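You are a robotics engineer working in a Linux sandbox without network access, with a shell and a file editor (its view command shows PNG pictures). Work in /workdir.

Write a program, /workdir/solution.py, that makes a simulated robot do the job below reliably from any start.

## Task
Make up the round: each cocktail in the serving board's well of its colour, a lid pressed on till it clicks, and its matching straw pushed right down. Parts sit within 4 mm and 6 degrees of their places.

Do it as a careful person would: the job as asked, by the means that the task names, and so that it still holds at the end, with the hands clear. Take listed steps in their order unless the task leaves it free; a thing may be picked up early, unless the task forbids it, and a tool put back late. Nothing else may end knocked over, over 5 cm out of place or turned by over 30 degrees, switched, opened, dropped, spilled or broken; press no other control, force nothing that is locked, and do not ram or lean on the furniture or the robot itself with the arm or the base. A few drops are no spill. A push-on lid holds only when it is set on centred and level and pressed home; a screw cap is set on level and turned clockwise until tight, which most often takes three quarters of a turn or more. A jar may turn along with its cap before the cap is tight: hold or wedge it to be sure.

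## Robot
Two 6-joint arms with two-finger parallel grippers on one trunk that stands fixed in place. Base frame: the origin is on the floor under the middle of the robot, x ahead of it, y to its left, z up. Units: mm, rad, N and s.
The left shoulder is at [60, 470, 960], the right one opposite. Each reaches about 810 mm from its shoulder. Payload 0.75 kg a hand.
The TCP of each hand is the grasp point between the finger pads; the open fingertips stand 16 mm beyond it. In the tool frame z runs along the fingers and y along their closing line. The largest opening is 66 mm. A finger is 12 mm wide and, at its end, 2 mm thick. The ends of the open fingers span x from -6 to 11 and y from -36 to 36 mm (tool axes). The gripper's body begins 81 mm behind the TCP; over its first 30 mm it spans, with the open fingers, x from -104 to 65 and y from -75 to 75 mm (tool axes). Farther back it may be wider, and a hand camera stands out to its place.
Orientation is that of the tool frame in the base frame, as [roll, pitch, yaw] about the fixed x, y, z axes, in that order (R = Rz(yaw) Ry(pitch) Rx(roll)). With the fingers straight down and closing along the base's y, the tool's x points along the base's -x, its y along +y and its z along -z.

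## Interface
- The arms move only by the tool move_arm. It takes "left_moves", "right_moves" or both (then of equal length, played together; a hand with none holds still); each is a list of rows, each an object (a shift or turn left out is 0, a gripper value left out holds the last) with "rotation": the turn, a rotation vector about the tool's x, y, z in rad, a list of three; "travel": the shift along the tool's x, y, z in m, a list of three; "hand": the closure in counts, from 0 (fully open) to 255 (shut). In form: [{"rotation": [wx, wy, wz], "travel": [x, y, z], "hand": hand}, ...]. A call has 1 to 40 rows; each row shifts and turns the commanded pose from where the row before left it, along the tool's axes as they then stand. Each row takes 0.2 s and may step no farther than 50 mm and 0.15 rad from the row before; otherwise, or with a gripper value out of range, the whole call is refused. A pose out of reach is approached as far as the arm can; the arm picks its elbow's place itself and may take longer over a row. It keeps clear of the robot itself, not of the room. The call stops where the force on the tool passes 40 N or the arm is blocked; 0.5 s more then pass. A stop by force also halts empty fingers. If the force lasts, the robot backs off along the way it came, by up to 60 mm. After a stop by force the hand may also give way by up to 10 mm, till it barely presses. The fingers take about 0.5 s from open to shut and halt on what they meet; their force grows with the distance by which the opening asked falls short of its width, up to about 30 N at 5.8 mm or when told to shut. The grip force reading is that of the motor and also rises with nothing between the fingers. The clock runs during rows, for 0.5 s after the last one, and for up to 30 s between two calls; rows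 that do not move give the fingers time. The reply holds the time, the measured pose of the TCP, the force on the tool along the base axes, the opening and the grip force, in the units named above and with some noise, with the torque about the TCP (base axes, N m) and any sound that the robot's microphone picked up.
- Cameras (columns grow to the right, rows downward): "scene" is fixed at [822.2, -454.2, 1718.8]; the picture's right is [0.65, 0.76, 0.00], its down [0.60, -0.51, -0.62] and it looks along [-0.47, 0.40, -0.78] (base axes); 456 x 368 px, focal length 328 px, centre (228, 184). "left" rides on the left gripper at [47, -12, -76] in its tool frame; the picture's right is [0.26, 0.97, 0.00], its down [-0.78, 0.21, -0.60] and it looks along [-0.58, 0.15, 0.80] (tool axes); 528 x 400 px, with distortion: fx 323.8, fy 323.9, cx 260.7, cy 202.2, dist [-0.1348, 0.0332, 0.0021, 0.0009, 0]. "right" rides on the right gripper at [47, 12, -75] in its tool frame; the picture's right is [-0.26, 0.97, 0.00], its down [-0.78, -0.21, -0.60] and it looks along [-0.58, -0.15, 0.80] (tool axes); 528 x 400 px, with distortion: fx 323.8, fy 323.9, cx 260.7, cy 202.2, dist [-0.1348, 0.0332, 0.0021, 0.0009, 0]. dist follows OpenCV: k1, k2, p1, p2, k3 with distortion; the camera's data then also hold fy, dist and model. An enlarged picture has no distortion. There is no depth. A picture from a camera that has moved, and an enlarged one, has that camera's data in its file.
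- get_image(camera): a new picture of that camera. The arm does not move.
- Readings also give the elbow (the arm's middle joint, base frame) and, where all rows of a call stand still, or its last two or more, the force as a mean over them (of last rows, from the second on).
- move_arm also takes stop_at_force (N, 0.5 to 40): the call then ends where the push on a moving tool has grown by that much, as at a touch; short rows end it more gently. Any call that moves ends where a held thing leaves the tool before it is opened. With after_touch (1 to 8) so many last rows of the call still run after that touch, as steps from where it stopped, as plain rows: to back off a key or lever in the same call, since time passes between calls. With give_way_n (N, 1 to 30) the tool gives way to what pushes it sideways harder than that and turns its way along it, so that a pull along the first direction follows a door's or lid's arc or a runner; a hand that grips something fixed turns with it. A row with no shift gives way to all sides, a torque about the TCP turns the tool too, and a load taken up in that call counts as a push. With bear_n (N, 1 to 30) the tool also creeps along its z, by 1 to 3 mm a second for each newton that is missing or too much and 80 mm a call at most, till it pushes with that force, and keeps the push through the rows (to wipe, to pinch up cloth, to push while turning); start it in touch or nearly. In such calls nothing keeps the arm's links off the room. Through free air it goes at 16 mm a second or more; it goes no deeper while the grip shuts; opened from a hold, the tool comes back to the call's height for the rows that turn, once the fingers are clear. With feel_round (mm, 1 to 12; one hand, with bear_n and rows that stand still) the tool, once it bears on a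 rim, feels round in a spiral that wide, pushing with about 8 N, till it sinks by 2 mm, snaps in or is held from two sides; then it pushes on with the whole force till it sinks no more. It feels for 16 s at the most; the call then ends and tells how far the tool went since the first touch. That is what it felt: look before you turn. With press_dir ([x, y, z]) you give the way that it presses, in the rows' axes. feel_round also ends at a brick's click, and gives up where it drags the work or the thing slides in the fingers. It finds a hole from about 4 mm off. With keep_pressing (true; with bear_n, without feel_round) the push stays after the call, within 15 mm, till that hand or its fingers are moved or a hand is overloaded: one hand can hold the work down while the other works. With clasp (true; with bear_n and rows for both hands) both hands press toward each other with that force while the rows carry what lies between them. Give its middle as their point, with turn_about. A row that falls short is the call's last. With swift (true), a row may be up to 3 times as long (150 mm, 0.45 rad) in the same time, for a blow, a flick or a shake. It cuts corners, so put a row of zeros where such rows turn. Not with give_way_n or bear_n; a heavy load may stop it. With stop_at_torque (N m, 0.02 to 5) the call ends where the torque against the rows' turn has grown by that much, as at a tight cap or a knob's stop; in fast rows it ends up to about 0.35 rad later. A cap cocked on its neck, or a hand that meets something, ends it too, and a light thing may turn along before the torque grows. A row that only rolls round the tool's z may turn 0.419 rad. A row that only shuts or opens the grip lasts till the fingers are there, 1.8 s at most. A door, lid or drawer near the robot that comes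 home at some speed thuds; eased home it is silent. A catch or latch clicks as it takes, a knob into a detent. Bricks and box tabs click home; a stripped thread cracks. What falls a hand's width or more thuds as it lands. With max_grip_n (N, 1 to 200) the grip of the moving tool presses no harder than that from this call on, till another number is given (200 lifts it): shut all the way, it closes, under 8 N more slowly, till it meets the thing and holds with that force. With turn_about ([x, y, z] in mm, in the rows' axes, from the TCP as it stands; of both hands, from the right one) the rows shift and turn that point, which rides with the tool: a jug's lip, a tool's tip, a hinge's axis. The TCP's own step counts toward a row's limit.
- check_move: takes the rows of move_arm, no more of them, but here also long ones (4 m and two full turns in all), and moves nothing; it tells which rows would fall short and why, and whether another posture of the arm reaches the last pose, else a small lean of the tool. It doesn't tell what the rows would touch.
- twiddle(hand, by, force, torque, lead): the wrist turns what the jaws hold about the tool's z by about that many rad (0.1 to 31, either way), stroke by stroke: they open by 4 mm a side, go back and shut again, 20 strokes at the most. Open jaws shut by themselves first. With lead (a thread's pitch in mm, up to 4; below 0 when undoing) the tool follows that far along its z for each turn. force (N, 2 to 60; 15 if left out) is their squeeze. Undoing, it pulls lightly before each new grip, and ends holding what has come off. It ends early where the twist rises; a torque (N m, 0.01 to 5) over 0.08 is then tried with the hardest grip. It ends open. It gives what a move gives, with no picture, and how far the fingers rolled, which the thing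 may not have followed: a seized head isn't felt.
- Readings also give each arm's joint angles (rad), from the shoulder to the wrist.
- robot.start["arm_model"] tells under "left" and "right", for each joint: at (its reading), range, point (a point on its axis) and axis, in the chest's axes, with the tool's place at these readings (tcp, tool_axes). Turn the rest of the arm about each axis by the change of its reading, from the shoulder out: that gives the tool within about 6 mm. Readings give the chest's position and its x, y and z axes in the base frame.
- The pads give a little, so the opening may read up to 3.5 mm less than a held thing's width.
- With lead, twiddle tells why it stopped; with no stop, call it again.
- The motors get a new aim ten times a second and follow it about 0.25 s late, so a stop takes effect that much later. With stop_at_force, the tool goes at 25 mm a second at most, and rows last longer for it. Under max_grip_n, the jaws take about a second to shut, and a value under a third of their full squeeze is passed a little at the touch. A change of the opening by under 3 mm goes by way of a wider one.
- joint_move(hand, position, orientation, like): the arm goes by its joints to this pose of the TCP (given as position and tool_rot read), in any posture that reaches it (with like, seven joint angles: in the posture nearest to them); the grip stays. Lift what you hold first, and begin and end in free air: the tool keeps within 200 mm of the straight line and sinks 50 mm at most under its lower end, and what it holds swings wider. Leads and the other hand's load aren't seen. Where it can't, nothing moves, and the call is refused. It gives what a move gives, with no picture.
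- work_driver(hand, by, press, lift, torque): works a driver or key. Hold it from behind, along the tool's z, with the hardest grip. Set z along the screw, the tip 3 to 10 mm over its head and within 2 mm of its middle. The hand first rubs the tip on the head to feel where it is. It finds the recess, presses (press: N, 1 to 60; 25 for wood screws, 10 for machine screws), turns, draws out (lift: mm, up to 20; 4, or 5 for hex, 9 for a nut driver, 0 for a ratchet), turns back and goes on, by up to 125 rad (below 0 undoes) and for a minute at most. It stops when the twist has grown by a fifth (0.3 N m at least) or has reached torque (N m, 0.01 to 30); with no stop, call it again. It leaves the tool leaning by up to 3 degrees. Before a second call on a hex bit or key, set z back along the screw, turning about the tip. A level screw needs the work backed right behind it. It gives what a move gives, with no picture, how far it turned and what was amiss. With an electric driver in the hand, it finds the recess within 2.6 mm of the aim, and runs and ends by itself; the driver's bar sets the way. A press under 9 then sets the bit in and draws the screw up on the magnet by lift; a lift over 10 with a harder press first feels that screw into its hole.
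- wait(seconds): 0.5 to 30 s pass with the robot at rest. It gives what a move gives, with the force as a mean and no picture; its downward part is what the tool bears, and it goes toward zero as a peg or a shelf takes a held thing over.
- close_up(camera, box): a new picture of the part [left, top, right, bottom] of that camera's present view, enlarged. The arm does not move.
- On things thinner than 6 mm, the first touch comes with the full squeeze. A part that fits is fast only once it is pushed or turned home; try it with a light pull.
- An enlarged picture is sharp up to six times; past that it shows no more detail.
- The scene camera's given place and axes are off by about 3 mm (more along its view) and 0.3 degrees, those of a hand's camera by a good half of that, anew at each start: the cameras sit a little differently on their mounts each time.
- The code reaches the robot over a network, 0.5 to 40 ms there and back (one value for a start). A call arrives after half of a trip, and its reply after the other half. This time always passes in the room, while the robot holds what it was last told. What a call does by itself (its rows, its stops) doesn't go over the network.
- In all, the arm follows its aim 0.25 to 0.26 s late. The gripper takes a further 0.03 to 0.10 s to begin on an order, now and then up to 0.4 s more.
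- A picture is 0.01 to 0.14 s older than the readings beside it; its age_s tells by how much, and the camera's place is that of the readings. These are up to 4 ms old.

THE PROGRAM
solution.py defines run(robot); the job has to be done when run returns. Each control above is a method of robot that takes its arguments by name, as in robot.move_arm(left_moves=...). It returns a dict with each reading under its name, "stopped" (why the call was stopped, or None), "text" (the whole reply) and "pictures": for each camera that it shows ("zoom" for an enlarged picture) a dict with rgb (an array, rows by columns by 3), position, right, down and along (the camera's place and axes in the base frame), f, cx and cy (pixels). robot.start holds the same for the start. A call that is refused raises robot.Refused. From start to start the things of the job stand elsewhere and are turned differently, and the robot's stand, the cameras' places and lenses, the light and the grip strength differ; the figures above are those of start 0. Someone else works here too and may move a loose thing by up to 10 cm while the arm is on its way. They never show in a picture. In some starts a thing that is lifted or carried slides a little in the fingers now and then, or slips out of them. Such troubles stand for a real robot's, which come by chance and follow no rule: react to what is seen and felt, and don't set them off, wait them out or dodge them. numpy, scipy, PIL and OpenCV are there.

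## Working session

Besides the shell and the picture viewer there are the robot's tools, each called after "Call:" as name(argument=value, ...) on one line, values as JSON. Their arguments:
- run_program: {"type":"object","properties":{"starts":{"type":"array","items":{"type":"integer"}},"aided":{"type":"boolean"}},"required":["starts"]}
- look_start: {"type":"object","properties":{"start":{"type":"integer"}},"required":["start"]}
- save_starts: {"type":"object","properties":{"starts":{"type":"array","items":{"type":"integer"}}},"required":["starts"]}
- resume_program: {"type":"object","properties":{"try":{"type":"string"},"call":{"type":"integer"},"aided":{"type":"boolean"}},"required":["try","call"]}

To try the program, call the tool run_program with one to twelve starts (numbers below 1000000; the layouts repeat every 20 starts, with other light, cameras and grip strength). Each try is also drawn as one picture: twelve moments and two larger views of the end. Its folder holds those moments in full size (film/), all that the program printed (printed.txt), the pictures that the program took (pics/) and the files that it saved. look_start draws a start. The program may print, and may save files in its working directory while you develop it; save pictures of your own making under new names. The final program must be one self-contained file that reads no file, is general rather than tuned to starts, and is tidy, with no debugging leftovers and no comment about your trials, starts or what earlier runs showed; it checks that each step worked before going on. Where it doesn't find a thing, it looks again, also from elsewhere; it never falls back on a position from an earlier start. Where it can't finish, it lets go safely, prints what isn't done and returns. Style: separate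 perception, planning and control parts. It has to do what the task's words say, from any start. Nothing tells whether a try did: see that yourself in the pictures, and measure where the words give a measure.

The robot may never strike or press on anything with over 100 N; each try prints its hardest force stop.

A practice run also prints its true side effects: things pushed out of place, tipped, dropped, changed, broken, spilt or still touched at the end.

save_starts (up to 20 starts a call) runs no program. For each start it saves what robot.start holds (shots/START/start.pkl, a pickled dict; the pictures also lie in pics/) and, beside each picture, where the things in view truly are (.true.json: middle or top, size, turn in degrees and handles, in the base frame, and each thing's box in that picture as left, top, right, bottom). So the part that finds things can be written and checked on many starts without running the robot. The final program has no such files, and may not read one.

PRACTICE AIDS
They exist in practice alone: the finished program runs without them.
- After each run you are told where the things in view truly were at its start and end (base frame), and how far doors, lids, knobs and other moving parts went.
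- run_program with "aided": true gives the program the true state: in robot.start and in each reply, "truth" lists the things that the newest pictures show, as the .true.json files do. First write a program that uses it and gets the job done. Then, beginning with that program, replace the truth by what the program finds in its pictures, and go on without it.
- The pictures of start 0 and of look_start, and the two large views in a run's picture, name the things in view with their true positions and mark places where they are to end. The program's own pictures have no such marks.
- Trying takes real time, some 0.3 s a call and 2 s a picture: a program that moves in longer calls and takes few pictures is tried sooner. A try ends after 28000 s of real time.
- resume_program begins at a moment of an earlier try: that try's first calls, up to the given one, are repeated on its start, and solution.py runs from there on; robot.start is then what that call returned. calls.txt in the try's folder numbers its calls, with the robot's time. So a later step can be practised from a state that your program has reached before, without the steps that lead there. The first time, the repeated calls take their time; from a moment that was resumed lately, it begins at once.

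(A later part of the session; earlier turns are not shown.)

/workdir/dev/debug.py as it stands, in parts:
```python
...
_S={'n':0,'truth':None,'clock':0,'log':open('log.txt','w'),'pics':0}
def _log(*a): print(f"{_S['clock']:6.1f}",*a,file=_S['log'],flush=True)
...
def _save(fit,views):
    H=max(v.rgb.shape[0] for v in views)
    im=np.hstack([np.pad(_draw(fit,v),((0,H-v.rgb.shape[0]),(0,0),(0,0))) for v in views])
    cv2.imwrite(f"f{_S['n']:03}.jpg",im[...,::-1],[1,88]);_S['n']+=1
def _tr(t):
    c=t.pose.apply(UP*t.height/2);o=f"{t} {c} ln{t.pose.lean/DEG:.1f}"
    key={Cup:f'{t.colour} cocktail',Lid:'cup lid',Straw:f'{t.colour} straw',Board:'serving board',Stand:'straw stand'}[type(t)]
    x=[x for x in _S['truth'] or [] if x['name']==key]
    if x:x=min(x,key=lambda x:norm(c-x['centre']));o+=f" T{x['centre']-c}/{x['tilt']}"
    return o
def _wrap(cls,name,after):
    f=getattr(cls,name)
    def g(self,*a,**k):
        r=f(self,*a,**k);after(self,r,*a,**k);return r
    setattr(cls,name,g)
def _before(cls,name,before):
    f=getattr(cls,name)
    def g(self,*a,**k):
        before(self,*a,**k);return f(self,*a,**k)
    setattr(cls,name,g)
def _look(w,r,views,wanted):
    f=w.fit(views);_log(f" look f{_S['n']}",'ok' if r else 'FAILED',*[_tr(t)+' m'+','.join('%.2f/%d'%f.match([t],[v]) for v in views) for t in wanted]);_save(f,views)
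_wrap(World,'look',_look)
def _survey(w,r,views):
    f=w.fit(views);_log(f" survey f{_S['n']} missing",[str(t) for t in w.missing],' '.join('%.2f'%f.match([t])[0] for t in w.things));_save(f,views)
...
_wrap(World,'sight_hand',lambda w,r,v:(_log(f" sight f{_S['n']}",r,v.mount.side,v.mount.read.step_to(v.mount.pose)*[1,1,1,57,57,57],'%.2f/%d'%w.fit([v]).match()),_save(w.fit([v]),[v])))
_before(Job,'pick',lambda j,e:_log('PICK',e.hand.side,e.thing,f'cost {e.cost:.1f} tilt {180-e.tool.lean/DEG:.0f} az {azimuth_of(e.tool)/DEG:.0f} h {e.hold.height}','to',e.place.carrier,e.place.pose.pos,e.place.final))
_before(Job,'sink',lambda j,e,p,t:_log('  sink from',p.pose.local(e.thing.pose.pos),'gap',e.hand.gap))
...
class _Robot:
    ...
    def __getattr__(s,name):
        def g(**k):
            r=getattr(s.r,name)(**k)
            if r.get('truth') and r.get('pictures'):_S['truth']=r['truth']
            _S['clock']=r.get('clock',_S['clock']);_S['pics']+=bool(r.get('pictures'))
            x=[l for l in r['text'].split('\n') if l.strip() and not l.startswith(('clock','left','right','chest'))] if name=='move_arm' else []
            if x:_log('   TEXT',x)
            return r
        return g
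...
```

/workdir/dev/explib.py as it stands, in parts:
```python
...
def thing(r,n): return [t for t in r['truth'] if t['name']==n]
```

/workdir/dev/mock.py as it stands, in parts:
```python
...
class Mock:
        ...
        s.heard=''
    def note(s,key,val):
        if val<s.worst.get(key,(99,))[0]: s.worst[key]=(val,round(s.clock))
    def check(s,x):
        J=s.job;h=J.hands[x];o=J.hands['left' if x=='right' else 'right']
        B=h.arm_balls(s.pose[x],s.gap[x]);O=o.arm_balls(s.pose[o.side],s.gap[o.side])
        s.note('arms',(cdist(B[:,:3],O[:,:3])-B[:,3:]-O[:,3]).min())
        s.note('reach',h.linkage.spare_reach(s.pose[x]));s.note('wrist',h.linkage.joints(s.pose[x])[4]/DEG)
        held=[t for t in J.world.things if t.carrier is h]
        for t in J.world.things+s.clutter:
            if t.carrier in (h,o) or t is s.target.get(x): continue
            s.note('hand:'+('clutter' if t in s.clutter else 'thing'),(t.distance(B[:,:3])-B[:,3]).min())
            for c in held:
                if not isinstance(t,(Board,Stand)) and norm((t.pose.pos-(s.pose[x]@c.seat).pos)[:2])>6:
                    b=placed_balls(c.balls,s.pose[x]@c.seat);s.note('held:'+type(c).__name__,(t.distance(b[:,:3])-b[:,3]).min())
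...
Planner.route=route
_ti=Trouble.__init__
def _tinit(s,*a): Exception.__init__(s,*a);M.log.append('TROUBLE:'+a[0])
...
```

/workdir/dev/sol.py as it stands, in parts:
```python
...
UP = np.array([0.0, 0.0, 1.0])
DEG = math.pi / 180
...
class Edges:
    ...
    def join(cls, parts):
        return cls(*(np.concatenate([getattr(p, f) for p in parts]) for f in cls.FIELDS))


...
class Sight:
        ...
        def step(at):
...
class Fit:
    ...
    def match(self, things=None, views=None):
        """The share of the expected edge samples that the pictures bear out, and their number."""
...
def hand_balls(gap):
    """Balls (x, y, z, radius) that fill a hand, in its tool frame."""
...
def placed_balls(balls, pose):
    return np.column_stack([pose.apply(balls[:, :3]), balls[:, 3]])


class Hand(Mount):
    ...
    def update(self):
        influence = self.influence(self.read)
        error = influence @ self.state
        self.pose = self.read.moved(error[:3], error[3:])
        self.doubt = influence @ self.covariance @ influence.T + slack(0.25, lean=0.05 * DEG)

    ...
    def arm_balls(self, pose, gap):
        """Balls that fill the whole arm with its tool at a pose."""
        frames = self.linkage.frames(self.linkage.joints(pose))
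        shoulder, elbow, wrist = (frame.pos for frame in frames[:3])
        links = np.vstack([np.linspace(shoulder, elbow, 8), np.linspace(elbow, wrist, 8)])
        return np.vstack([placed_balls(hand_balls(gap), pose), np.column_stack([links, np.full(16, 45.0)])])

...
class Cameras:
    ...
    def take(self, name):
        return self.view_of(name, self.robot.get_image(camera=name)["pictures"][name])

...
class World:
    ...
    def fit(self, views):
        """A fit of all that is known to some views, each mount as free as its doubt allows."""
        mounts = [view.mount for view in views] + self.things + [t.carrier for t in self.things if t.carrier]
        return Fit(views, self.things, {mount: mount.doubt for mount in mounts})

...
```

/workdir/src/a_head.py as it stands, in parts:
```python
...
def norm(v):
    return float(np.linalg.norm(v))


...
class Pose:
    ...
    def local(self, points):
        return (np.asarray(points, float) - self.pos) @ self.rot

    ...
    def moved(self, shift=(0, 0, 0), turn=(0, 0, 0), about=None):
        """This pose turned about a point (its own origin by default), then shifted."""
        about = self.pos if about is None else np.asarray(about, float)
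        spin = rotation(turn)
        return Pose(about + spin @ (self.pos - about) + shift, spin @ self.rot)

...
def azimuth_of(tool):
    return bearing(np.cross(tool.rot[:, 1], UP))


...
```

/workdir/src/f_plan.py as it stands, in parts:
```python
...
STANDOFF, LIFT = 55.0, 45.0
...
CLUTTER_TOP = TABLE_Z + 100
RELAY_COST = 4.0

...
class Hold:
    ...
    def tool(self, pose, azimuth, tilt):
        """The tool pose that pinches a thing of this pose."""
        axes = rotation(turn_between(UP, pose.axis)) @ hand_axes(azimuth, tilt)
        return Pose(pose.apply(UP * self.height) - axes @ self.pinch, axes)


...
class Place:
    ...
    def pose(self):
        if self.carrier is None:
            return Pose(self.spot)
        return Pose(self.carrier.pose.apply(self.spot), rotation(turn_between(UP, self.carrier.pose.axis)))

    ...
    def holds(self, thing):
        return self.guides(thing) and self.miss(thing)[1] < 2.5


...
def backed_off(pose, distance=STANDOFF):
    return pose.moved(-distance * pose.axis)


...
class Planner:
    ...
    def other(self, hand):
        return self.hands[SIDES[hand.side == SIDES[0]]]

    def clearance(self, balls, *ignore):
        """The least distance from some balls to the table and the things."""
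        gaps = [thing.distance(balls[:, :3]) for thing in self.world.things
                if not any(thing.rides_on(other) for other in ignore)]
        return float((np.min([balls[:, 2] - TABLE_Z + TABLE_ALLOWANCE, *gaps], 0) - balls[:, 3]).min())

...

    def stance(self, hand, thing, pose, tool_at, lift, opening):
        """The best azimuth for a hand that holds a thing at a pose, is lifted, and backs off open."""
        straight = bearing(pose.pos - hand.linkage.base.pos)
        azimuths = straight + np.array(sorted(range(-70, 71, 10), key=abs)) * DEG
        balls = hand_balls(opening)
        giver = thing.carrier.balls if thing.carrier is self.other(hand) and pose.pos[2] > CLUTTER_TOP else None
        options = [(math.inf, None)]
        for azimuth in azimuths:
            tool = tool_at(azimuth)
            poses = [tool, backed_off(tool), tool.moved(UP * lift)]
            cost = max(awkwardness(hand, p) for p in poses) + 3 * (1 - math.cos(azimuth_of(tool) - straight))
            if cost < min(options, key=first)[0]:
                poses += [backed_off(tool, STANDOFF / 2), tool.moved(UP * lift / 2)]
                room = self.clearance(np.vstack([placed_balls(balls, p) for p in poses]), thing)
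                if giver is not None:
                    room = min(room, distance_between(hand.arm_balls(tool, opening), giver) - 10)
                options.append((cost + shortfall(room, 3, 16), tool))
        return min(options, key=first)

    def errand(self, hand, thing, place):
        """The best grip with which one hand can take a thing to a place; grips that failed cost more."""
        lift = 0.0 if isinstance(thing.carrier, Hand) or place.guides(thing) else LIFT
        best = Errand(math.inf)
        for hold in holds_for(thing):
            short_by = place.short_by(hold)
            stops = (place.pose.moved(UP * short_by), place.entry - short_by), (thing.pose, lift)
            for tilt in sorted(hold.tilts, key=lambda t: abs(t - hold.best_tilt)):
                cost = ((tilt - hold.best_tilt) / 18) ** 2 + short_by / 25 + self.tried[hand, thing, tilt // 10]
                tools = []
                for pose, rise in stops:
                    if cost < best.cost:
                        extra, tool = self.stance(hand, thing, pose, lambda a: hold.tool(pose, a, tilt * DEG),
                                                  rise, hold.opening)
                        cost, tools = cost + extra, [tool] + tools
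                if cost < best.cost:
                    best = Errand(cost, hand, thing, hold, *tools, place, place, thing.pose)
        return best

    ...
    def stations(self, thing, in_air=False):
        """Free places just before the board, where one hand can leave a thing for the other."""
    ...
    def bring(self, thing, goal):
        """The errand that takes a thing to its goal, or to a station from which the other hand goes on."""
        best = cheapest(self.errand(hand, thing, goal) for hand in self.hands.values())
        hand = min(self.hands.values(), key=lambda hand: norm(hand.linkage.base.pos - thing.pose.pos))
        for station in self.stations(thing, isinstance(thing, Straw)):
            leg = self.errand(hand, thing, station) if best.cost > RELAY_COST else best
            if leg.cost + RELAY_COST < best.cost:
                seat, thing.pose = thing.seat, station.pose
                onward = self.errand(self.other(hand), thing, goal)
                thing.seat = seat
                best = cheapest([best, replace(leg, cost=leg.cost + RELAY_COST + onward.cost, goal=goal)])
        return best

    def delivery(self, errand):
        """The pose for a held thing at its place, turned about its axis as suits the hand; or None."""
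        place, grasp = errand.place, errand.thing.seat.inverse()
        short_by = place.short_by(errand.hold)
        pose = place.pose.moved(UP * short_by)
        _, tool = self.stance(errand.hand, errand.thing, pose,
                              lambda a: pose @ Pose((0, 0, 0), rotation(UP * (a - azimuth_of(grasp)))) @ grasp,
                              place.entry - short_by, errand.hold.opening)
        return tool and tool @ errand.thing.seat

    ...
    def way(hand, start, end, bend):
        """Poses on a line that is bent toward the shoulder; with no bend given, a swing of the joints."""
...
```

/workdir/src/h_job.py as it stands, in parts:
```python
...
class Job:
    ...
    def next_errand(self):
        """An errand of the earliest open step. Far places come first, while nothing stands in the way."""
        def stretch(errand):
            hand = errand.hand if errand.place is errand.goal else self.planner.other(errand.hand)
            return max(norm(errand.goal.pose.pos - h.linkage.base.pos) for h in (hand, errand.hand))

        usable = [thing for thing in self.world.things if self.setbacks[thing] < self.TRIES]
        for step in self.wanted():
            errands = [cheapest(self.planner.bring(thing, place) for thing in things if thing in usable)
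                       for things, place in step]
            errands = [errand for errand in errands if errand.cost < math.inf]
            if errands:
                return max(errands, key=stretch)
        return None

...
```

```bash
                aside, above = errand.place.miss(errand.thing)
                if aside < 15 and above < errand.place.entry:
                    arm.move(hand.pose.moved(UP * (errand.place.entry + 5 - above)), pace=9)
            if hand not in self.in_hand and self.planner.clearance(hand.balls) < 20:
                arm.open_to(max(hand.gap, min(hand.gap + 15, FULL_GAP) if arm.closure == 255 else 0))
                arm.move(backed_off(hand.pose), pace=14)

    def work(self):
        """Does all that can be done from what is known; tells whether there was anything."""
        busy = bool(self.in_hand)
        for errand in list(self.in_hand.values()):
            if self.setbacks[errand.thing] % 3 == 0:
                self.put_back(errand)
                return True
            self.carry_out(errand)
        while errand := self.next_errand():
            self.setbacks[errand.thing] += self.planner.tried[errand.thing] > 1
            self.planner.tried[errand.thing] += 1
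            self.carry_out(errand)
            busy = True
        return busy

    def make_round(self):
        """Works until a fresh look at the table finds nothing more to do."""
        for _ in range(self.PATIENCE):
            try:
                self.regroup()
                self.survey()
                if not self.work():
                    return
            except Trouble as trouble:
                print("Trouble:", trouble)

    def let_go(self):
        for hand, arm in self.arms.items():
            try:
                if hand in self.in_hand:
                    self.put_back(self.in_hand[hand])
                self.travel(hand, self.planner.rest(hand))
            except Trouble as trouble:
                print("Trouble:", trouble)


def run(robot):
    job = Job(robot)
    job.make_round()
    job.let_go()
    for line in job.undone():
        print("Not done:", line)
E
python - <<'E'
p='/workdir/dev/mock.py';s=open(p).read()
s=s.replace("World.reconcile=lambda *a:None","World.reconcile=lambda w,v:setattr(w,'nearest',min(t.pose.pos[0] for t in w.things))")
s=s.replace("isinstance(t,Lid) and p.final","isinstance(t,Lid) and p.carrier")
s=s.replace("def sink(j,e,p,*a,**k): M.place=p;return _sink(j,e,p,*a,**k)","def sink(j,e,*a,**k): M.place=e.place;return _sink(j,e,*a,**k)")
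s=s.replace("'' if e.place.final else '*'","'' if e.place is e.goal else '*'").replace("e.tool","e.take")
s=s.replace("if t.carrier is a.hand and f>3","if t.carrier is a.hand and f>1")
s=s.replace("if t.carrier is h or t is s.target.get(x)","if t.carrier in (h,o) or t is s.target.get(x)")
open(p,'w').write(s)
E
cd dev; ./build.sh; (timeout 570 python mock.py 0 1 2 3 4 5 6 7 8 9 > /tmp/m1.txt 2>&1 & timeout 570 python mock.py 10 11 12 13 14 15 16 17 18 19 > /tmp/m2.txt 2>&1; wait); cat /tmp/m1.txt /tmp/m2.txt
```

```text
Traceback (most recent call last):
  File "/workdir/dev/mock.py", line 105, in <module>
    for k in ks or range(20): one(k,'v' in sys.argv)
                              ~~~^^^^^^^^^^^^^^^^^^^
  File "/workdir/dev/mock.py", line 98, in one
    M=Mock(k,v);M.log=[];M.target={};t=time.time()
  File "/workdir/dev/mock.py", line 24, in __init__
    s.clutter=[Clutter(t) for t in s.R if not any(w in t['name'] for w in('board','stand','cocktail','straw','cup lid'))]
               ~~~~~~~^^^
  File "/workdir/dev/mock.py", line 14, in __init__
    super().__init__(Pose(np.array(t['centre'])-[0,0,t['size'][2]/2],rotation([0,0,t['yaw']*DEG])));s.name=t['name']
                                                     ~^^^^^^^^
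KeyError: 'size'
Traceback (most recent call last):
  File "/workdir/dev/mock.py", line 105, in <module>
    for k in ks or range(20): one(k,'v' in sys.argv)
                              ~~~^^^^^^^^^^^^^^^^^^^
  File "/workdir/dev/mock.py", line 98, in one
    M=Mock(k,v);M.log=[];M.target={};t=time.time()
  File "/workdir/dev/mock.py", line 24, in __init__
    s.clutter=[Clutter(t) for t in s.R if not any(w in t['name'] for w in('board','stand','cocktail','straw','cup lid'))]
               ~~~~~~~^^^
  File "/workdir/dev/mock.py", line 14, in __init__
    super().__init__(Pose(np.array(t['centre'])-[0,0,t['size'][2]/2],rotation([0,0,t['yaw']*DEG])));s.name=t['name']
                                                     ~^^^^^^^^
KeyError: 'size'
```

```bash
cd /workdir/dev; sed -i "s/s.clutter=\[Clutter(t) for t in s.R if not any/s.clutter=[Clutter(t) for t in s.R if 'size' in t and not any/" mock.py; (timeout 570 python mock.py 0 1 2 3 4 5 6 7 8 9 > /tmp/m1.txt 2>&1 & timeout 570 python mock.py 10 11 12 13 14 15 16 17 18 19 > /tmp/m2.txt 2>&1; wait); cat /tmp/m1.txt /tmp/m2.txt
```

```text
0 RtC*4 LtC0 RyC1 RrC0 RpC0 LL*6 RL2 LL4 LL2 LL2 LpS*8 RpS5 LrS5 LyS0 LtS0 [] 437s 222c cpu44 | arms 15@304 hand:clutter 74@206 hand:thing 0@285 held:Cup 22@78 held:Lid 18@245 held:Straw 19@340 reach 29@347 wrist 23@314
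1 RtC3 RyC0 RrC0 RpC0 LL5 LL*6 RL2 LL*6 RL2 LL3 LpS*8 RpS5 LrS*10 RrS5 LyS2 LtS0 [] 455s 232c cpu59 | arms 14@359 hand:clutter 48@66 hand:thing 1@289 held:Cup 22@53 held:Lid 18@243 held:Straw 24@346 reach 12@30 wrist 20@415
2 RtC*4 LtC0 RyC1 RrC0 RpC0 LL3 LL2 LL2 LL2 LpS2 LrS0 LyS0 LtS0 [] 394s 197c cpu30 | arms 46@124 hand:clutter 40@20 hand:thing -0@259 held:Cup 24@79 held:Lid 18@194 held:Straw 25@298 reach 21@83 wrist 28@156
3 RtC*4 LtC0 RyC1 RrC0 RpC0 LL5 LL3 LL2 LL2 LpS*6 RpS5 LrS5 LyS0 LtS0 [] 412s 204c cpu41 | arms 19@274 hand:thing 2@257 held:Cup 23@78 held:Lid 18@194 held:Straw 26@260 reach 15@323 wrist 15@283
4 RtC*4 LtC0 RyC0 RrC0 RpC0 LL*6 RL2 LL5 LL3 LL2 LpS*8 RpS6 LrS*8 RrS6 LyS1 LtS0 [] 449s 228c cpu50 | arms 9@299 hand:clutter 54@92 hand:thing 1@283 held:Cup 22@80 held:Lid 19@242 held:Straw 25@285 reach 16@83 wrist 16@309
5 RtC3 RyC0 RrC0 RpC0 LL*6 RL2 LL6 LL3 LL2 LpS*7 RpS6 LrS*8 RrS6 LyS1 LtS0 [] 429s 214c cpu47 | arms 9@279 hand:clutter 73@81 hand:thing 3@261 held:Cup 26@93 held:Lid 18@197 held:Straw 25@318 reach 16@32 wrist 18@288
6 RtC1 RyC0 RrC0 RpC0 LL3 LL2 LL*6 RL2 LL2 LpS*5 RpS5 LrS*5 RrS6 LyS0 LtS0 [] 421s 214c cpu54 | arms 10@323 hand:clutter 69@124 hand:thing 6@135 held:Cup 22@52 held:Lid 18@208 held:Straw 25@258 reach 19@275 wrist 15@283
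7 RtC3 RyC0 RrC0 RpC0 LL5 LL2 LL2 LL3 LpS4 LrS2 LyS0 LtS0 [] 366s 182c cpu35 | arms 54@74 hand:clutter 80@68 hand:thing -2@233 held:Cup 22@56 held:Lid 19@169 held:Straw 21@238 reach 15@32 wrist 24@261
8 RtC0 RyC0 RrC0 RpC0 LL4 LL*6 RL2 LL2 LL3 LpS*5 RpS5 LrS*5 RrS5 LyS0 LtS0 [] 425s 214c cpu56 | arms 20@276 hand:clutter 34@64 hand:thing 4@259 held:Cup 26@88 held:Lid 18@242 held:Straw 25@260 reach 14@1 wrist 12@286
9 RtC*4 LtC0 RyC1 RrC0 RpC0 RL2 LL5 LL2 LL2 LpS5 LrS4 LyS0 LtS0 [] 389s 199c cpu50 | arms 55@50 hand:clutter 41@119 hand:thing -1@260 held:Cup 22@80 held:Lid 18@222 held:Straw 25@297 reach 14@272 wrist 22@287
10 RtC3 RyC0 RrC0 RpC0 LL*6 RL2 LL4 LL2 LL2 LpS*6 RpS5 LrS*6 RrS6 LyS0 LtS0 [] 419s 214c cpu51 | arms 9@323 hand:clutter 89@205 hand:thing 4@256 held:Cup 22@55 held:Lid 18@215 held:Straw 25@309 reach 17@326 wrist 17@282
11 RtC1 RyC0 RrC0 RpC0 RL2 LL*6 RL2 LL4 LL2 LpS*5 RpS5 LrS*5 RrS5 LyS0 LtS0 [] 436s 217c cpu54 | arms 20@285 hand:clutter 43@66 hand:thing 4@266 held:Cup 22@53 held:Lid 18@250 held:Straw 25@270 reach 22@29 wrist 12@295
12 RtC*4 LtC0 RyC1 RrC0 RpC0 LL*6 RL2 LL4 LL2 LL2 LpS*7 RpS6 LrS*7 RrS6 LyS0 LtS0 [] 446s 228c cpu45 | arms 9@350 hand:clutter 58@206 hand:thing 4@283 held:Cup 23@80 held:Lid 19@241 held:Straw 26@286 reach 15@84 wrist 23@359
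13 RtC1 RyC0 RrC0 RpC0 LL3 LL2 LL*6 RL2 LL2 LpS*5 RpS5 LrS*5 RrS6 LyS0 LtS0 [] 425s 214c cpu51 | arms 10@326 hand:clutter 52@66 hand:thing 5@258 held:Cup 22@53 held:Lid 18@161 held:Straw 24@262 reach 15@30 wrist 15@285
14 RtC0 RyC0 RrC0 RpC0 LL2 RL3 LL*6 RL2 LL*6 RL2 LpS*6 RpS5 LrS*7 RrS5 LyS2 LtS0 [] 462s 235c cpu58 | arms 10@363 hand:clutter 62@67 hand:thing 3@296 held:Cup 22@55 held:Lid 18@276 held:Straw 19@322 reach 7@366 wrist 14@386
15 RtC1 RyC0 RrC0 RpC0 LL3 LL2 LL6 LL2 LpS*5 RpS5 LrS5 LyS0 LtS0 [] 391s 191c cpu40 | arms 20@254 hand:clutter 63@66 hand:thing 5@236 held:Cup 22@54 held:Lid 18@193 held:Straw 20@239 reach 13@30 wrist 22@275
16 RtC*4 LtC0 RyC1 RrC0 RpC0 LL3 LL2 LL2 LL2 LpS3 LrS0 LyS0 LtS0 [] 464s 217c cpu39 | arms 46@160 hand:clutter 99@58 hand:thing -1@296 held:Cup 22@115 held:Lid 18@232 held:Straw 24@333 reach 21@66 wrist 26@295
17 RtC1 RyC0 RrC0 RpC0 LL2 LL2 LL5 LrS*5 RrS5 LyS0 LtS1 ['the purple cocktail has no lid pressed on', 'the purple straw is not pushed down'] 320s 160c cpu36 | arms 10@224 hand:clutter 53@71 hand:thing 6@190 held:Cup 22@58 held:Lid 18@190 held:Straw 24@212 reach 19@32 wrist 15@234
18 RtC1 RyC0 RrC0 RpC0 LL4 LL2 LL2 LL2 LpS3 LrS1 LyS0 LtS0 [] 440s 203c cpu32 | arms 63@214 hand:clutter 61@63 hand:thing -2@270 held:Cup 22@94 held:Lid 18@252 held:Straw 22@308 reach 24@69 wrist 27@296
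19 RtC0 RyC0 RrC0 RpC0 LL2 LL2 LL*6 RL2 LL5 LpS*5 RpS5 LrS*5 RrS5 LyS0 LtS0 [] 510s 234c cpu66 | arms 10@368 hand:clutter 56@106 hand:thing 6@286 held:Cup 22@93 held:Lid 18@281 held:Straw 26@354 reach 21@318 wrist 13@391
```

```bash
cd /workdir/dev; sed -i "s/s.note('hand:'+('clutter' if t in s.clutter else 'thing'),(t.distance(B\[:,:3\])-B\[:,3\]).min())/d=t.distance(B[:,:3])-B[:,3];s.note('hand:'+('clutter' if t in s.clutter else 'thing'),d.min(),f'{t}#{d.argmin()}')/; s/def note(s,key,val):/def note(s,key,val,w=''):/; s/s.worst\[key\]=(val,round(s.clock))/s.worst[key]=(val,f'{s.clock:.0f}{w}')/" mock.py; (timeout 570 python mock.py 6 v > /tmp/m1.txt 2>&1 & timeout 570 python mock.py 7 v > /tmp/m2.txt 2>&1; wait); grep -v route /tmp/m1.txt; grep -A8 "PICK.*purple straw" /tmp/m2.txt; tail -1 /tmp/m2.txt
```

```text
15 PICK right teal cup [ 372. -264.  850.] cost 1.0 tilt 35 az 73 h 52.0 [392.5  92.9 856. ]
40 PICK right yellow cup [ 269. -324.  850.] cost 0.0 tilt 25 az 35 h 52.0 [390.9   6.8 856. ]
69 PICK right red cup [ 356. -424.  850.] cost 0.0 tilt 25 az 9 h 52.0 [389.4 -79.2 856. ]
95 PICK right purple cup [ 267. -231.  850.] cost 0.1 tilt 25 az 49 h 52.0 [ 387.9 -165.3  856. ]
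119 PICK left lid [435. 204. 850.] cost 3.3 tilt 30 az -55 h 20.0 [389.4 -79.2 928.3]
141 PICK left lid [296. 203. 850.] cost 2.2 tilt 15 az -49 h 20.0 [390.9   6.8 928.3]
166 PICK left lid [400. 301. 850.] cost 6.2 tilt 20 az -26 h 20.0 [282.5 -64.3 850. ]
194 PICK right lid [282.5 -64.3 850. ] cost 2.2 tilt 15 az 61 h 20.0 [ 387.9 -165.3  928.3]
219 PICK left lid [296. 330. 850.] cost 2.2 tilt 15 az -31 h 20.0 [392.5  92.9 928.3]
247 PICK left purple straw [310. 434. 856.] cost 5.3 tilt 30 az -18 h 128.0 [ 332.1   24.8 1015. ]
264 PICK right purple straw [ 332.1   24.8 1028. ] cost 5.4 tilt 60 az 81 h 75.0 [ 387.9 -165.3  860. ]
298 PICK left red straw [376. 418. 856.] cost 5.2 tilt 30 az -9 h 128.0 [ 332.1   24.8 1015. ]
315 PICK right red straw [ 332.1   24.8 1028. ] cost 5.6 tilt 60 az 81 h 75.0 [389.4 -79.2 860. ]
348 PICK left yellow straw [277. 442. 856.] cost 0.0 tilt 35 az -7 h 128.0 [390.9   6.8 860. ]
380 PICK left teal straw [343. 426. 856.] cost 0.0 tilt 35 az -9 h 128.0 [392.5  92.9 860. ]
6 RtC1 RyC0 RrC0 RpC0 LL3 LL2 LL*6 RL2 LL2 LpS*5 RpS5 LrS*5 RrS6 LyS0 LtS0 [] 421s 214c cpu59 | arms 10@323 hand:clutter 69@124jigger#25 hand:thing 6@135red cup#4 held:Cup 22@52 held:Lid 18@208 held:Straw 25@258 reach 19@275 wrist 15@283
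226 PICK left purple straw [390. 460. 856.] cost 4.4 tilt 55 az -32 h 128.0 [ 405.2 -118.2  860. ]
   route left [ 391.4  153.3 1009.5] [ 391.4  153.3 1042.5] [ 369.3  326.6 1041.9] [ 349.   485.4 1021.4]
   route left [ 387.3  461.7 1034.9] [ 387.3  461.7 1113.9] [ 395.4  164.7 1113.9] [ 403.1 -115.7 1099.5]
259 PICK left red straw [448. 425. 856.] cost 1.9 tilt 35 az -27 h 128.0 [405.2 -32.1 860. ]
   route left [ 373.9  -81.4 1025.4] [ 373.9  -81.4 1025.4] [ 397.1  187.  1030.7] [ 418.9  439.6 1035.7]
   route left [ 447.1  425.4 1035.6] [ 447.1  425.4 1114.6] [ 425.1  189.2 1114.6] [ 404.6  -31.2 1100.2]
   route right [ 221.6 -198.3 1094.1] [ 221.6 -198.3 1094.1] [ 221.6 -106.5 1094.1] [ 221.6  -26.1 1094.1]
294 PICK left yellow straw [360. 477. 856.] cost 0.0 tilt 35 az 1 h 128.0 [405.2  54.  860. ]
   route left [ 386.8   -5.3 1039.7] [ 386.8   -5.3 1039.7] [ 356.2  243.3 1037.6] [ 327.5  476.2 1035.7]
7 RtC3 RyC0 RrC0 RpC0 LL5 LL2 LL2 LL3 LpS4 LrS2 LyS0 LtS0 [] 366s 182c cpu41 | arms 54@74 hand:clutter 80@68plastic cup#36 hand:thing -2@233yellow straw#34 held:Cup 22@56 held:Lid 19@169 held:Straw 21@238 reach 15@32 wrist 24@261
```

```bash
cd /workdir; python - <<'E'
p='/workdir/src/f_plan.py';s=open(p).read()
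s=s.replace("def stance(self, hand, thing, pose, tool_at, lift, opening):","def stance(self, hand, thing, pose, tool_at, lift, hold):")
s=s.replace("        balls = hand_balls(opening)\n","        opened, shut = hand_balls(hold.opening), hand_balls(hold.width)\n")
s=s.replace('''                poses += [backed_off(tool, STANDOFF / 2), tool.moved(UP * lift / 2)]
                room = self.clearance(np.vstack([placed_balls(balls, p) for p in poses]), thing)
''','''                swept = [placed_balls(opened, backed_off(tool, STANDOFF * share)) for share in (0, 0.2, 0.5, 1)]
                swept += [placed_balls(shut, tool.moved(UP * lift * share)) for share in (0, 0.5, 1)]
                room = self.clearance(np.vstack(swept), thing)
''').replace("hand.arm_balls(tool, opening), giver","hand.arm_balls(tool, hold.opening), giver")
s=s.replace('''                        extra, tool = self.stance(hand, thing, pose, lambda a: hold.tool(pose, a, tilt * DEG),
                                                  rise, hold.opening)''','''                        extra, tool = self.stance(hand, thing, pose, lambda a: hold.tool(pose, a, tilt * DEG),
                                                  rise, hold)''')
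s=s.replace("place.entry - short_by, errand.hold.opening)","place.entry - short_by, errand.hold)")
s=s.replace('''        for station in self.stations(thing, isinstance(thing, Straw)):
            leg = self.errand(hand, thing, station) if best.cost > RELAY_COST else best
            if leg.cost + RELAY_COST < best.cost:''','''        for station in self.stations(thing, isinstance(thing, Straw)):
            toll = HANDOVER_COST if station.in_air else RELAY_COST
            leg = self.errand(hand, thing, station) if best.cost > toll else best
            if leg.cost + toll < best.cost:''').replace("cost=leg.cost + RELAY_COST + onward.cost","cost=leg.cost + toll + onward.cost")
s=s.replace("RELAY_COST = 4.0","RELAY_COST, HANDOVER_COST = 4.0, 8.0")
s=s.replace("        hand = min(self.hands.values(), key=lambda hand: norm(hand.linkage.base.pos - thing.pose.pos))\n","        hand = self.nearest_hand(thing)\n")
s=s.replace('''    def clearance(self''','''    def nearest_hand(self, thing):
        return min(self.hands.values(), key=lambda hand: norm(hand.linkage.base.pos - thing.pose.pos))

    def clearance(self''')
s=s.replace('''    def delivery(self''','''    def urgency(self, errand):
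        """Things that change sides come first, and far places before those that would be in their way."""
        last = errand.hand if errand.place is errand.goal else self.other(errand.hand)
        return last is not self.nearest_hand(errand.thing), norm(errand.goal.pose.pos - last.linkage.base.pos)

    def delivery(self''')
open(p,'w').write(s)
p='/workdir/src/h_job.py';s=open(p).read()
a=s.index('        """An errand of the earliest open step. Far');b=s.index("        usable = ")
s=s[:a]+'        """An errand of the earliest step that is still open, or None."""\n'+s[b:]
s=s.replace("key=stretch","key=self.planner.urgency")
open(p,'w').write(s)

p='/workdir/dev/debug.py';s=open(p).read()
a=s.index("def _look(");b=s.index("def _survey")
s=s[:a]+'''def _look(w,r,views,thing=None,support=None):
    f=w.fit(views);m=[(str(t),*f.match([t])) for t in w.things if t not in(thing,support)]
    _log(f" look f{_S['n']}",'ok' if r else 'FAILED',*[_tr(t)+' m'+','.join('%.2f/%d'%f.match([t],[v]) for v in views) for t in (thing,support) if t],*['[%s %.2f/%d]'%x for x in m if x[1]<.4 and x[2]>=40]);_save(f,views)
_wrap(World,'look',_look)
_wrap(World,'slide',lambda w,r,s,v:r and _log('  slide',r))
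'''+s[b:]
a=s.index("_before(Job,'pick'");b=s.index("_ti=Trouble")
s=s[:a]+'''_before(Job,'pick',lambda j,e:_log('PICK',e.hand.side,e.thing,f'cost {e.cost:.1f} tilt {180-e.take.lean/DEG:.0f} az {azimuth_of(e.take)/DEG:.0f} h {e.hold.height}','to',e.place.carrier,e.place.pose.pos,e.place is e.goal))
_before(Job,'sink',lambda j,e,t:_log('  sink from',e.place.pose.local(e.thing.pose.pos),'gap',e.hand.gap,'pinch %.1f'%e.hold.height))
_wrap(Job,'sink',lambda j,r,e,t:_log('  sunk',r,e.place.pose.local(e.thing.pose.pos),j.arms[e.hand].sounds))
_wrap(Job,'deliver',lambda j,r,e:_log('  placed',e.place.pose.local(e.thing.pose.pos),'holds',e.place.holds(e.thing)))
_before(Job,'put_back',lambda j,e:_log('PUT BACK',e.thing))
_wrap(Job,'regroup',lambda j,r:_log('REGROUP',[str(e.thing) for e in j.in_hand.values()]))
def _pr(a,r,f):
    e=_S['job'].in_hand.get(a.hand)
    if e:_log(f'   press {f}',e.place.pose.local(e.thing.pose.pos),np.array(_S['last'].get(a.side+'_mean force',0)))
_wrap(Arm,'press',_pr)
_before(Job,'make_round',lambda j:_S.update(job=j))
'''+s[b:]
s=s.replace("x=[l for l in r['text'].split('\\n') if l.strip() and not l.startswith(('clock','left','right','chest'))] if name=='move_arm' else []","x=[l for l in r['text'].split('\\n') if l.strip() and not l.startswith(('clock','left_','right_','chest')) and 'joints allow' not in l] if name=='move_arm' else []\n            if name=='move_arm':_S['last']=r")
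open(p,'w').write(s)
E
dev/mk.sh; cd dev; (timeout 570 python mock.py 0 4 6 7 > /tmp/m1.txt 2>&1 & timeout 570 python mock.py 1 9 14 18 > /tmp/m2.txt 2>&1; wait); cat /tmp/m1.txt /tmp/m2.txt
```

```text
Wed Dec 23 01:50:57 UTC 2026
0 RtC*4 LtC0 RyC1 RrC0 RpC0 LL*6 RL2 LL4 LL2 LL2 LpS10 LrS5 LyS0 LtS0 [] 427s 216c cpu45 | arms 46@122 hand:clutter 70@319jigger#4 hand:thing 6@217red cup#4 held:Cup 22@78 held:Lid 18@245 held:Straw 19@331 reach 14@300 wrist 26@308
4 RtC*4 LtC0 RyC0 RrC0 RpC0 LL*6 RL2 LL5 LL3 LL2 LrS*15 RrS6 LpS*15 RpS6 LyS1 LtS0 [] 450s 228c cpu66 | arms 9@348 hand:clutter 54@92plastic cup#30 hand:thing 3@333yellow straw#35 held:Cup 22@80 held:Lid 19@242 held:Straw 25@334 reach 16@83 wrist 15@359
6 RtC1 RyC0 RrC0 RpC0 RL6 LL3 LL2 LL2 LrS*11 RrS6 LpS*11 RpS6 LyS0 LtS0 [] 405s 199c cpu56 | arms 10@306 hand:clutter 69@160jigger#25 hand:thing 6@144purple cup#4 held:Cup 22@52 held:Lid 18@171 held:Straw 25@292 reach 14@131 wrist 15@316
7 RtC3 RyC0 RrC0 RpC0 LL5 LL2 LL2 LL3 LpS7 LrS4 LyS0 LtS0 [] 368s 182c cpu39 | arms 54@74 hand:clutter 80@68plastic cup#36 hand:thing 4@269teal straw#35 held:Cup 22@56 held:Lid 19@169 held:Straw 20@240 reach 15@32 wrist 24@263
1 RtC3 RyC0 RrC0 RpC0 RL6 LL*6 RL2 LL5 LL3 LpS*14 RpS5 LrS12 LyS2 LtS0 [] 421s 210c cpu67 | arms 14@281 hand:clutter 48@66plastic cup#30 hand:thing 5@265teal straw#25 held:Cup 22@53 held:Lid 18@247 held:Straw 26@269 reach 11@330 wrist 12@325
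9 RtC*4 LtC0 RyC1 RrC0 RpC0 RL2 LL5 LL2 LL2 LpS7 LrS6 LyS0 LtS0 [] 393s 199c cpu50 | arms 55@50 hand:clutter 41@119plastic cup#24 hand:thing 3@296teal straw#24 held:Cup 22@80 held:Lid 18@222 held:Straw 25@301 reach 30@194 wrist 14@270
14 RtC0 RyC0 RrC0 RpC0 RL3 LL*6 RL2 LL*6 RL2 LL3 LrS*13 RrS6 LpS*12 RpS6 LyS2 LtS0 [] 458s 234c cpu66 | arms 19@361 hand:clutter 62@67plastic cup#30 hand:thing 3@294teal straw#35 held:Cup 22@55 held:Lid 18@194 held:Straw 25@350 reach 28@31 wrist 15@319
18 RtC1 RyC0 RrC0 RpC0 LL4 LL2 LL2 LL2 LpS6 LrS3 LyS0 LtS0 [] 441s 203c cpu35 | arms 61@332 hand:clutter 61@63plastic cup#0 hand:thing 4@270teal straw#25 held:Cup 22@94 held:Lid 18@252 held:Straw 21@309 reach 24@69 wrist 27@297
```

Call:
run_program(starts=[0,1,4,7], aided=true)

```text
start 0: the program ran to its end; ended at 847 s after 538 calls; force stops 0; side effects: none; picture: runs/015_start0/film.png
truly, at the start (base frame, mm): serving board middle [468.0, 7.0, 864.0], turned -87.0 degrees; teal cocktail middle [503.0, -254.0, 889.0], turned 7.0 degrees; teal straw middle [468.0, 488.0, 926.0], turned -53.0 degrees; yellow cocktail middle [378.0, -346.0, 889.0], turned -48.0 degrees; yellow straw middle [413.0, 447.0, 926.0], turned -53.0 degrees; red cocktail middle [514.0, -364.0, 889.0], turned -159.0 degrees; red straw middle [495.0, 508.0, 926.0], turned -53.0 degrees; purple cocktail middle [396.0, -241.0, 889.0], turned 33.0 degrees; purple straw middle [441.0, 467.0, 926.0], turned -53.0 degrees; cup lid middle [372.0, 238.0, 862.0], turned -78.0 degrees; cup lid middle [388.0, 361.0, 862.0], turned -96.0 degrees; cup lid middle [525.0, 235.0, 862.0], turned 84.0 degrees; cup lid middle [529.0, 330.0, 862.0], turned 104.0 degrees; straw stand middle [454.0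, 478.0, 870.0], turned 37.0 degrees; jigger middle [640.0, 220.0, 894.0], turned -90.0 degrees; sponge middle [640.0, 380.0, 866.0]
truly, at the end (base frame, mm): serving board middle [464.0, 8.0, 864.0], turned -86.0 degrees; teal cocktail middle [465.0, 137.0, 895.0], turned 40.0 degrees; teal straw middle [464.0, 137.0, 930.0], turned -94.0 degrees; yellow cocktail middle [471.0, 52.0, 895.0], turned 30.0 degrees; yellow straw middle [471.0, 53.0, 930.0], turned -93.0 degrees; red cocktail middle [477.0, -34.0, 895.0], turned -124.0 degrees; red straw middle [477.0, -35.0, 930.0], turned -38.0 degrees; purple cocktail middle [484.0, -119.0, 895.0], turned 39.0 degrees; purple straw middle [484.0, -119.0, 930.0], turned -37.0 degrees; cup lid middle [484.0, -119.0, 940.0], turned -116.0 degrees; cup lid middle [465.0, 137.0, 940.0], turned -114.0 degrees; cup lid middle [477.0, -34.0, 940.0], turned 81.0 degrees; cup lid middle [471.0, 52.0, 940.0], turned 77.0 degrees; straw stand middle [453.0, 477.0, 870.0], turned 37.0 degrees; tall glass middle [480.0, 670.0, 925.0], turned -90.0 degrees; coaster middle [630.0, -420.0, 853.0], turned -90.0 degrees
Trouble: the yellow cup is not where it was
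Trouble: the serving board was not found
Not done: the purple cocktail is not in its well
Not done: the red cocktail is not in its well
Not done: the yellow cocktail is not in its well
Not done: the teal cocktail is not in its well
Not done: the purple cocktail has no lid pressed on
Not done: the red cocktail has no lid pressed on
Not done: the yellow cocktail has no lid pressed on
Not done: the teal cocktail has no lid pressed on
Not done: the purple straw is not pushed down
Not done: the red straw is not pushed down
Not done: the yellow straw is not pushed down
Not done: the teal straw is not pushed down

start 1: the program ran to its end; ended at 498 s after 314 calls; force stops 0; side effects: none; picture: runs/015_start1/film.png
truly, at the start (base frame, mm): serving board middle [479.0, -105.0, 864.0], turned -91.0 degrees; teal cocktail middle [495.0, -325.0, 889.0], turned -92.0 degrees; teal straw middle [430.0, 373.0, 926.0], turned -76.0 degrees; yellow cocktail middle [422.0, -457.0, 889.0], turned -69.0 degrees; yellow straw middle [364.0, 357.0, 926.0], turned -76.0 degrees; red cocktail middle [521.0, -448.0, 889.0], turned 75.0 degrees; red straw middle [463.0, 381.0, 926.0], turned -76.0 degrees; purple cocktail middle [393.0, -340.0, 889.0], turned 122.0 degrees; purple straw middle [397.0, 365.0, 926.0], turned -76.0 degrees; cup lid middle [429.0, 128.0, 862.0], turned -87.0 degrees; cup lid middle [366.0, 275.0, 862.0], turned -88.0 degrees; cup lid middle [538.0, 141.0, 862.0], turned -161.0 degrees; cup lid middle [513.0, 262.0, 862.0], turned -62.0 degrees; straw stand middle [414.0, 369.0, 870.0], turned 14.0 degrees; jigger middle [640.0, 120.0, 894.0], turned -90.0 degrees; plastic cup middle [615.0, -110.0, 887.0], turned 30.0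 degrees
truly, at the end (base frame, mm): serving board middle [479.0, -105.0, 864.0], turned -91.0 degrees; teal cocktail middle [491.0, 24.0, 895.0], turned -90.0 degrees; teal straw middle [430.0, 373.0, 926.0], turned -76.0 degrees; yellow cocktail middle [489.0, -61.0, 895.0], turned -27.0 degrees; yellow straw middle [364.0, 357.0, 926.0], turned -76.0 degrees; red cocktail middle [489.0, -149.0, 895.0], turned 109.0 degrees; red straw middle [463.0, 381.0, 926.0], turned -76.0 degrees; purple cocktail middle [486.0, -235.0, 895.0], turned 140.0 degrees; purple straw middle [397.0, 365.0, 926.0], turned -76.0 degrees; cup lid middle [489.0, -149.0, 940.0], turned -79.0 degrees; cup lid middle [491.0, 24.0, 940.0], turned -131.0 degrees; cup lid middle [489.0, -61.0, 940.0], turned 153.0 degrees; cup lid middle [487.0, -235.0, 940.0], turned -120.0 degrees; straw stand middle [414.0, 369.0, 870.0], turned 14.0 degrees; tall glass middle [480.0, 570.0, 925.0], turned -90.0 degrees; tumbler middle [420.0, 710.0, 896.0], turned -90.0 degrees
Trouble: the purple straw is not where it was
Not done: the purple cocktail is not in its well
Not done: the red cocktail is not in its well
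Not done: the yellow cocktail is not in its well
Not done: the teal cocktail is not in its well
Not done: the purple cocktail has no lid pressed on
Not done: the red cocktail has no lid pressed on
Not done: the yellow cocktail has no lid pressed on
Not done: the teal cocktail has no lid pressed on
Not done: the purple straw is not pushed down
Not done: the red straw is not pushed down
Not done: the yellow straw is not pushed down
Not done: the teal straw is not pushed down

start 4: the program ran to its end; ended at 2649 s after 1064 calls; force stops 0; side effects: none; picture: runs/015_start4/film.png
truly, at the start (base frame, mm): serving board middle [467.0, -49.0, 864.0], turned -97.0 degrees; teal cocktail middle [463.0, -281.0, 889.0], turned -104.0 degrees; teal straw middle [464.0, 395.0, 926.0], turned -96.0 degrees; yellow cocktail middle [389.0, -409.0, 889.0], turned 78.0 degrees; yellow straw middle [397.0, 402.0, 926.0], turned -96.0 degrees; red cocktail middle [508.0, -384.0, 889.0], turned -46.0 degrees; red straw middle [498.0, 392.0, 926.0], turned -96.0 degrees; purple cocktail middle [367.0, -307.0, 889.0], turned 83.0 degrees; purple straw middle [430.0, 399.0, 926.0], turned -96.0 degrees; cup lid middle [392.0, 186.0, 862.0], turned -89.0 degrees; cup lid middle [389.0, 297.0, 862.0], turned -102.0 degrees; cup lid middle [559.0, 199.0, 862.0], turned -100.0 degrees; cup lid middle [510.0, 297.0, 862.0], turned -88.0 degrees; straw stand middle [447.0, 397.0, 870.0], turned -6.0 degrees; plastic cup middle [615.0, -60.0, 887.0], turned 30.0 degrees; jigger middle [640.0, 170.0, 894.0], turned -90.0 degrees
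truly, at the end (base frame, mm): serving board middle [467.0, -49.0, 864.0], turned -97.0 degrees; teal cocktail middle [492.0, 79.0, 895.0], turned -59.0 degrees; teal straw middle [493.0, 79.0, 930.0], turned -123.0 degrees; yellow cocktail middle [483.0, -7.0, 895.0], turned 118.0 degrees; yellow straw middle [483.0, -6.0, 930.0], turned -152.0 degrees; red cocktail middle [471.0, -93.0, 895.0], turned -13.0 degrees; red straw middle [472.0, -93.0, 930.0], turned 150.0 degrees; purple cocktail middle [461.0, -178.0, 895.0], turned 91.0 degrees; purple straw middle [461.0, -178.0, 930.0], turned -160.0 degrees; cup lid middle [492.0, 79.0, 940.0], turned -90.0 degrees; cup lid middle [471.0, -93.0, 940.0], turned -157.0 degrees; cup lid middle [461.0, -178.0, 940.0], turned -149.0 degrees; cup lid middle [483.0, -7.0, 940.0], turned -133.0 degrees; straw stand middle [447.0, 397.0, 870.0], turned -6.0 degrees; tall glass middle [480.0, 620.0, 925.0], turned -90.0 degrees; tumbler middle [420.0, 760.0, 896.0], turned -90.0 degrees
Trouble: the serving board was not found
Trouble: the serving board was not found
Trouble: the serving board was not found
Trouble: the serving board was not found
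Trouble: the serving board was not found
Trouble: the serving board was not found
Trouble: the serving board was not found
Trouble: the serving board was not found
Trouble: the serving board was not found
Trouble: the serving board was not found
Trouble: the serving board was not found
Trouble: the serving board was not found
Trouble: the serving board was not found
Trouble: the serving board was not found
Trouble: the serving board was not found
Trouble: the serving board was not found
Trouble: the serving board was not found
Trouble: the serving board was not found
Trouble: the serving board was not found
Trouble: the serving board was not found
Trouble: the serving board was not found
Trouble: the serving board was not found
Trouble: the serving board was not found
Trouble: the serving board was not found
Not done: the purple cocktail is not in its well
Not done: the red cocktail is not in its well
Not done: the yellow cocktail is not in its well
Not done: the teal cocktail is not in its well
Not done: the purple cocktail has no lid pressed on
Not done: the red cocktail has no lid pressed on
Not done: the yellow cocktail has no lid pressed on
Not done: the teal cocktail has no lid pressed on
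Not done: the purple straw is not pushed down
Not done: the red straw is not pushed down
Not done: the yellow straw is not pushed down
Not done: the teal straw is not pushed down

start 7: the program ran to its end; ended at 625 s after 371 calls; force stops 0; side effects: none; picture: runs/015_start7/film.png
truly, at the start (base frame, mm): serving board middle [394.0, 11.0, 864.0], turned -90.0 degrees; teal cocktail middle [515.0, -176.0, 889.0], turned -81.0 degrees; teal straw middle [419.0, 442.0, 926.0], turned -121.0 degrees; yellow cocktail middle [340.0, -393.0, 889.0], turned 129.0 degrees; yellow straw middle [360.0, 477.0, 926.0], turned -121.0 degrees; red cocktail middle [453.0, -311.0, 889.0], turned 14.0 degrees; red straw middle [448.0, 425.0, 926.0], turned -121.0 degrees; purple cocktail middle [349.0, -217.0, 889.0], turned 56.0 degrees; purple straw middle [390.0, 460.0, 926.0], turned -121.0 degrees; cup lid middle [408.0, 242.0, 862.0], turned -101.0 degrees; cup lid middle [362.0, 341.0, 862.0], turned -93.0 degrees; cup lid middle [510.0, 250.0, 862.0], turned 85.0 degrees; cup lid middle [451.0, 346.0, 862.0], turned -90.0 degrees; plastic cup middle [565.0, -10.0, 887.0], turned 30.0 degrees; straw stand middle [404.0, 451.0, 870.0], turned -31.0 degrees; plastic cup middle [620.0, 70.0, 887.0], turned -10.0 degrees
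truly, at the end (base frame, mm): serving board middle [393.0, 11.0, 864.0], turned -90.0 degrees; teal cocktail middle [404.0, 141.0, 895.0], turned -18.0 degrees; teal straw middle [418.0, 442.0, 926.0], turned -121.0 degrees; yellow cocktail middle [405.0, 54.0, 895.0], turned 166.0 degrees; yellow straw middle [360.0, 477.0, 926.0], turned -121.0 degrees; red cocktail middle [404.0, -31.0, 895.0], turned 43.0 degrees; red straw middle [447.0, 425.0, 926.0], turned -121.0 degrees; purple cocktail middle [403.0, -118.0, 895.0], turned 60.0 degrees; purple straw middle [404.0, -118.0, 930.0], turned 99.0 degrees; cup lid middle [405.0, 54.0, 940.0], turned -121.0 degrees; cup lid middle [403.0, -118.0, 940.0], turned -159.0 degrees; cup lid middle [404.0, -31.0, 940.0], turned 54.0 degrees; cup lid middle [404.0, 141.0, 940.0], turned -147.0 degrees; straw stand middle [404.0, 451.0, 870.0], turned -31.0 degrees; tall glass middle [430.0, 670.0, 925.0], turned -90.0 degrees; shaker lid middle [630.0, 550.0, 1004.0], turned -90.0 degrees
Trouble: the teal cup is not where it was
Trouble: the red straw is not where it was
Trouble: the teal cup is not where it was
Not done: the purple cocktail is not in its well
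Not done: the red cocktail is not in its well
Not done: the yellow cocktail is not in its well
Not done: the teal cocktail is not in its well
Not done: the purple cocktail has no lid pressed on
Not done: the red cocktail has no lid pressed on
Not done: the yellow cocktail has no lid pressed on
Not done: the teal cocktail has no lid pressed on
Not done: the purple straw is not pushed down
Not done: the red straw is not pushed down
Not done: the yellow straw is not pushed down
Not done: the teal straw is not pushed down
```

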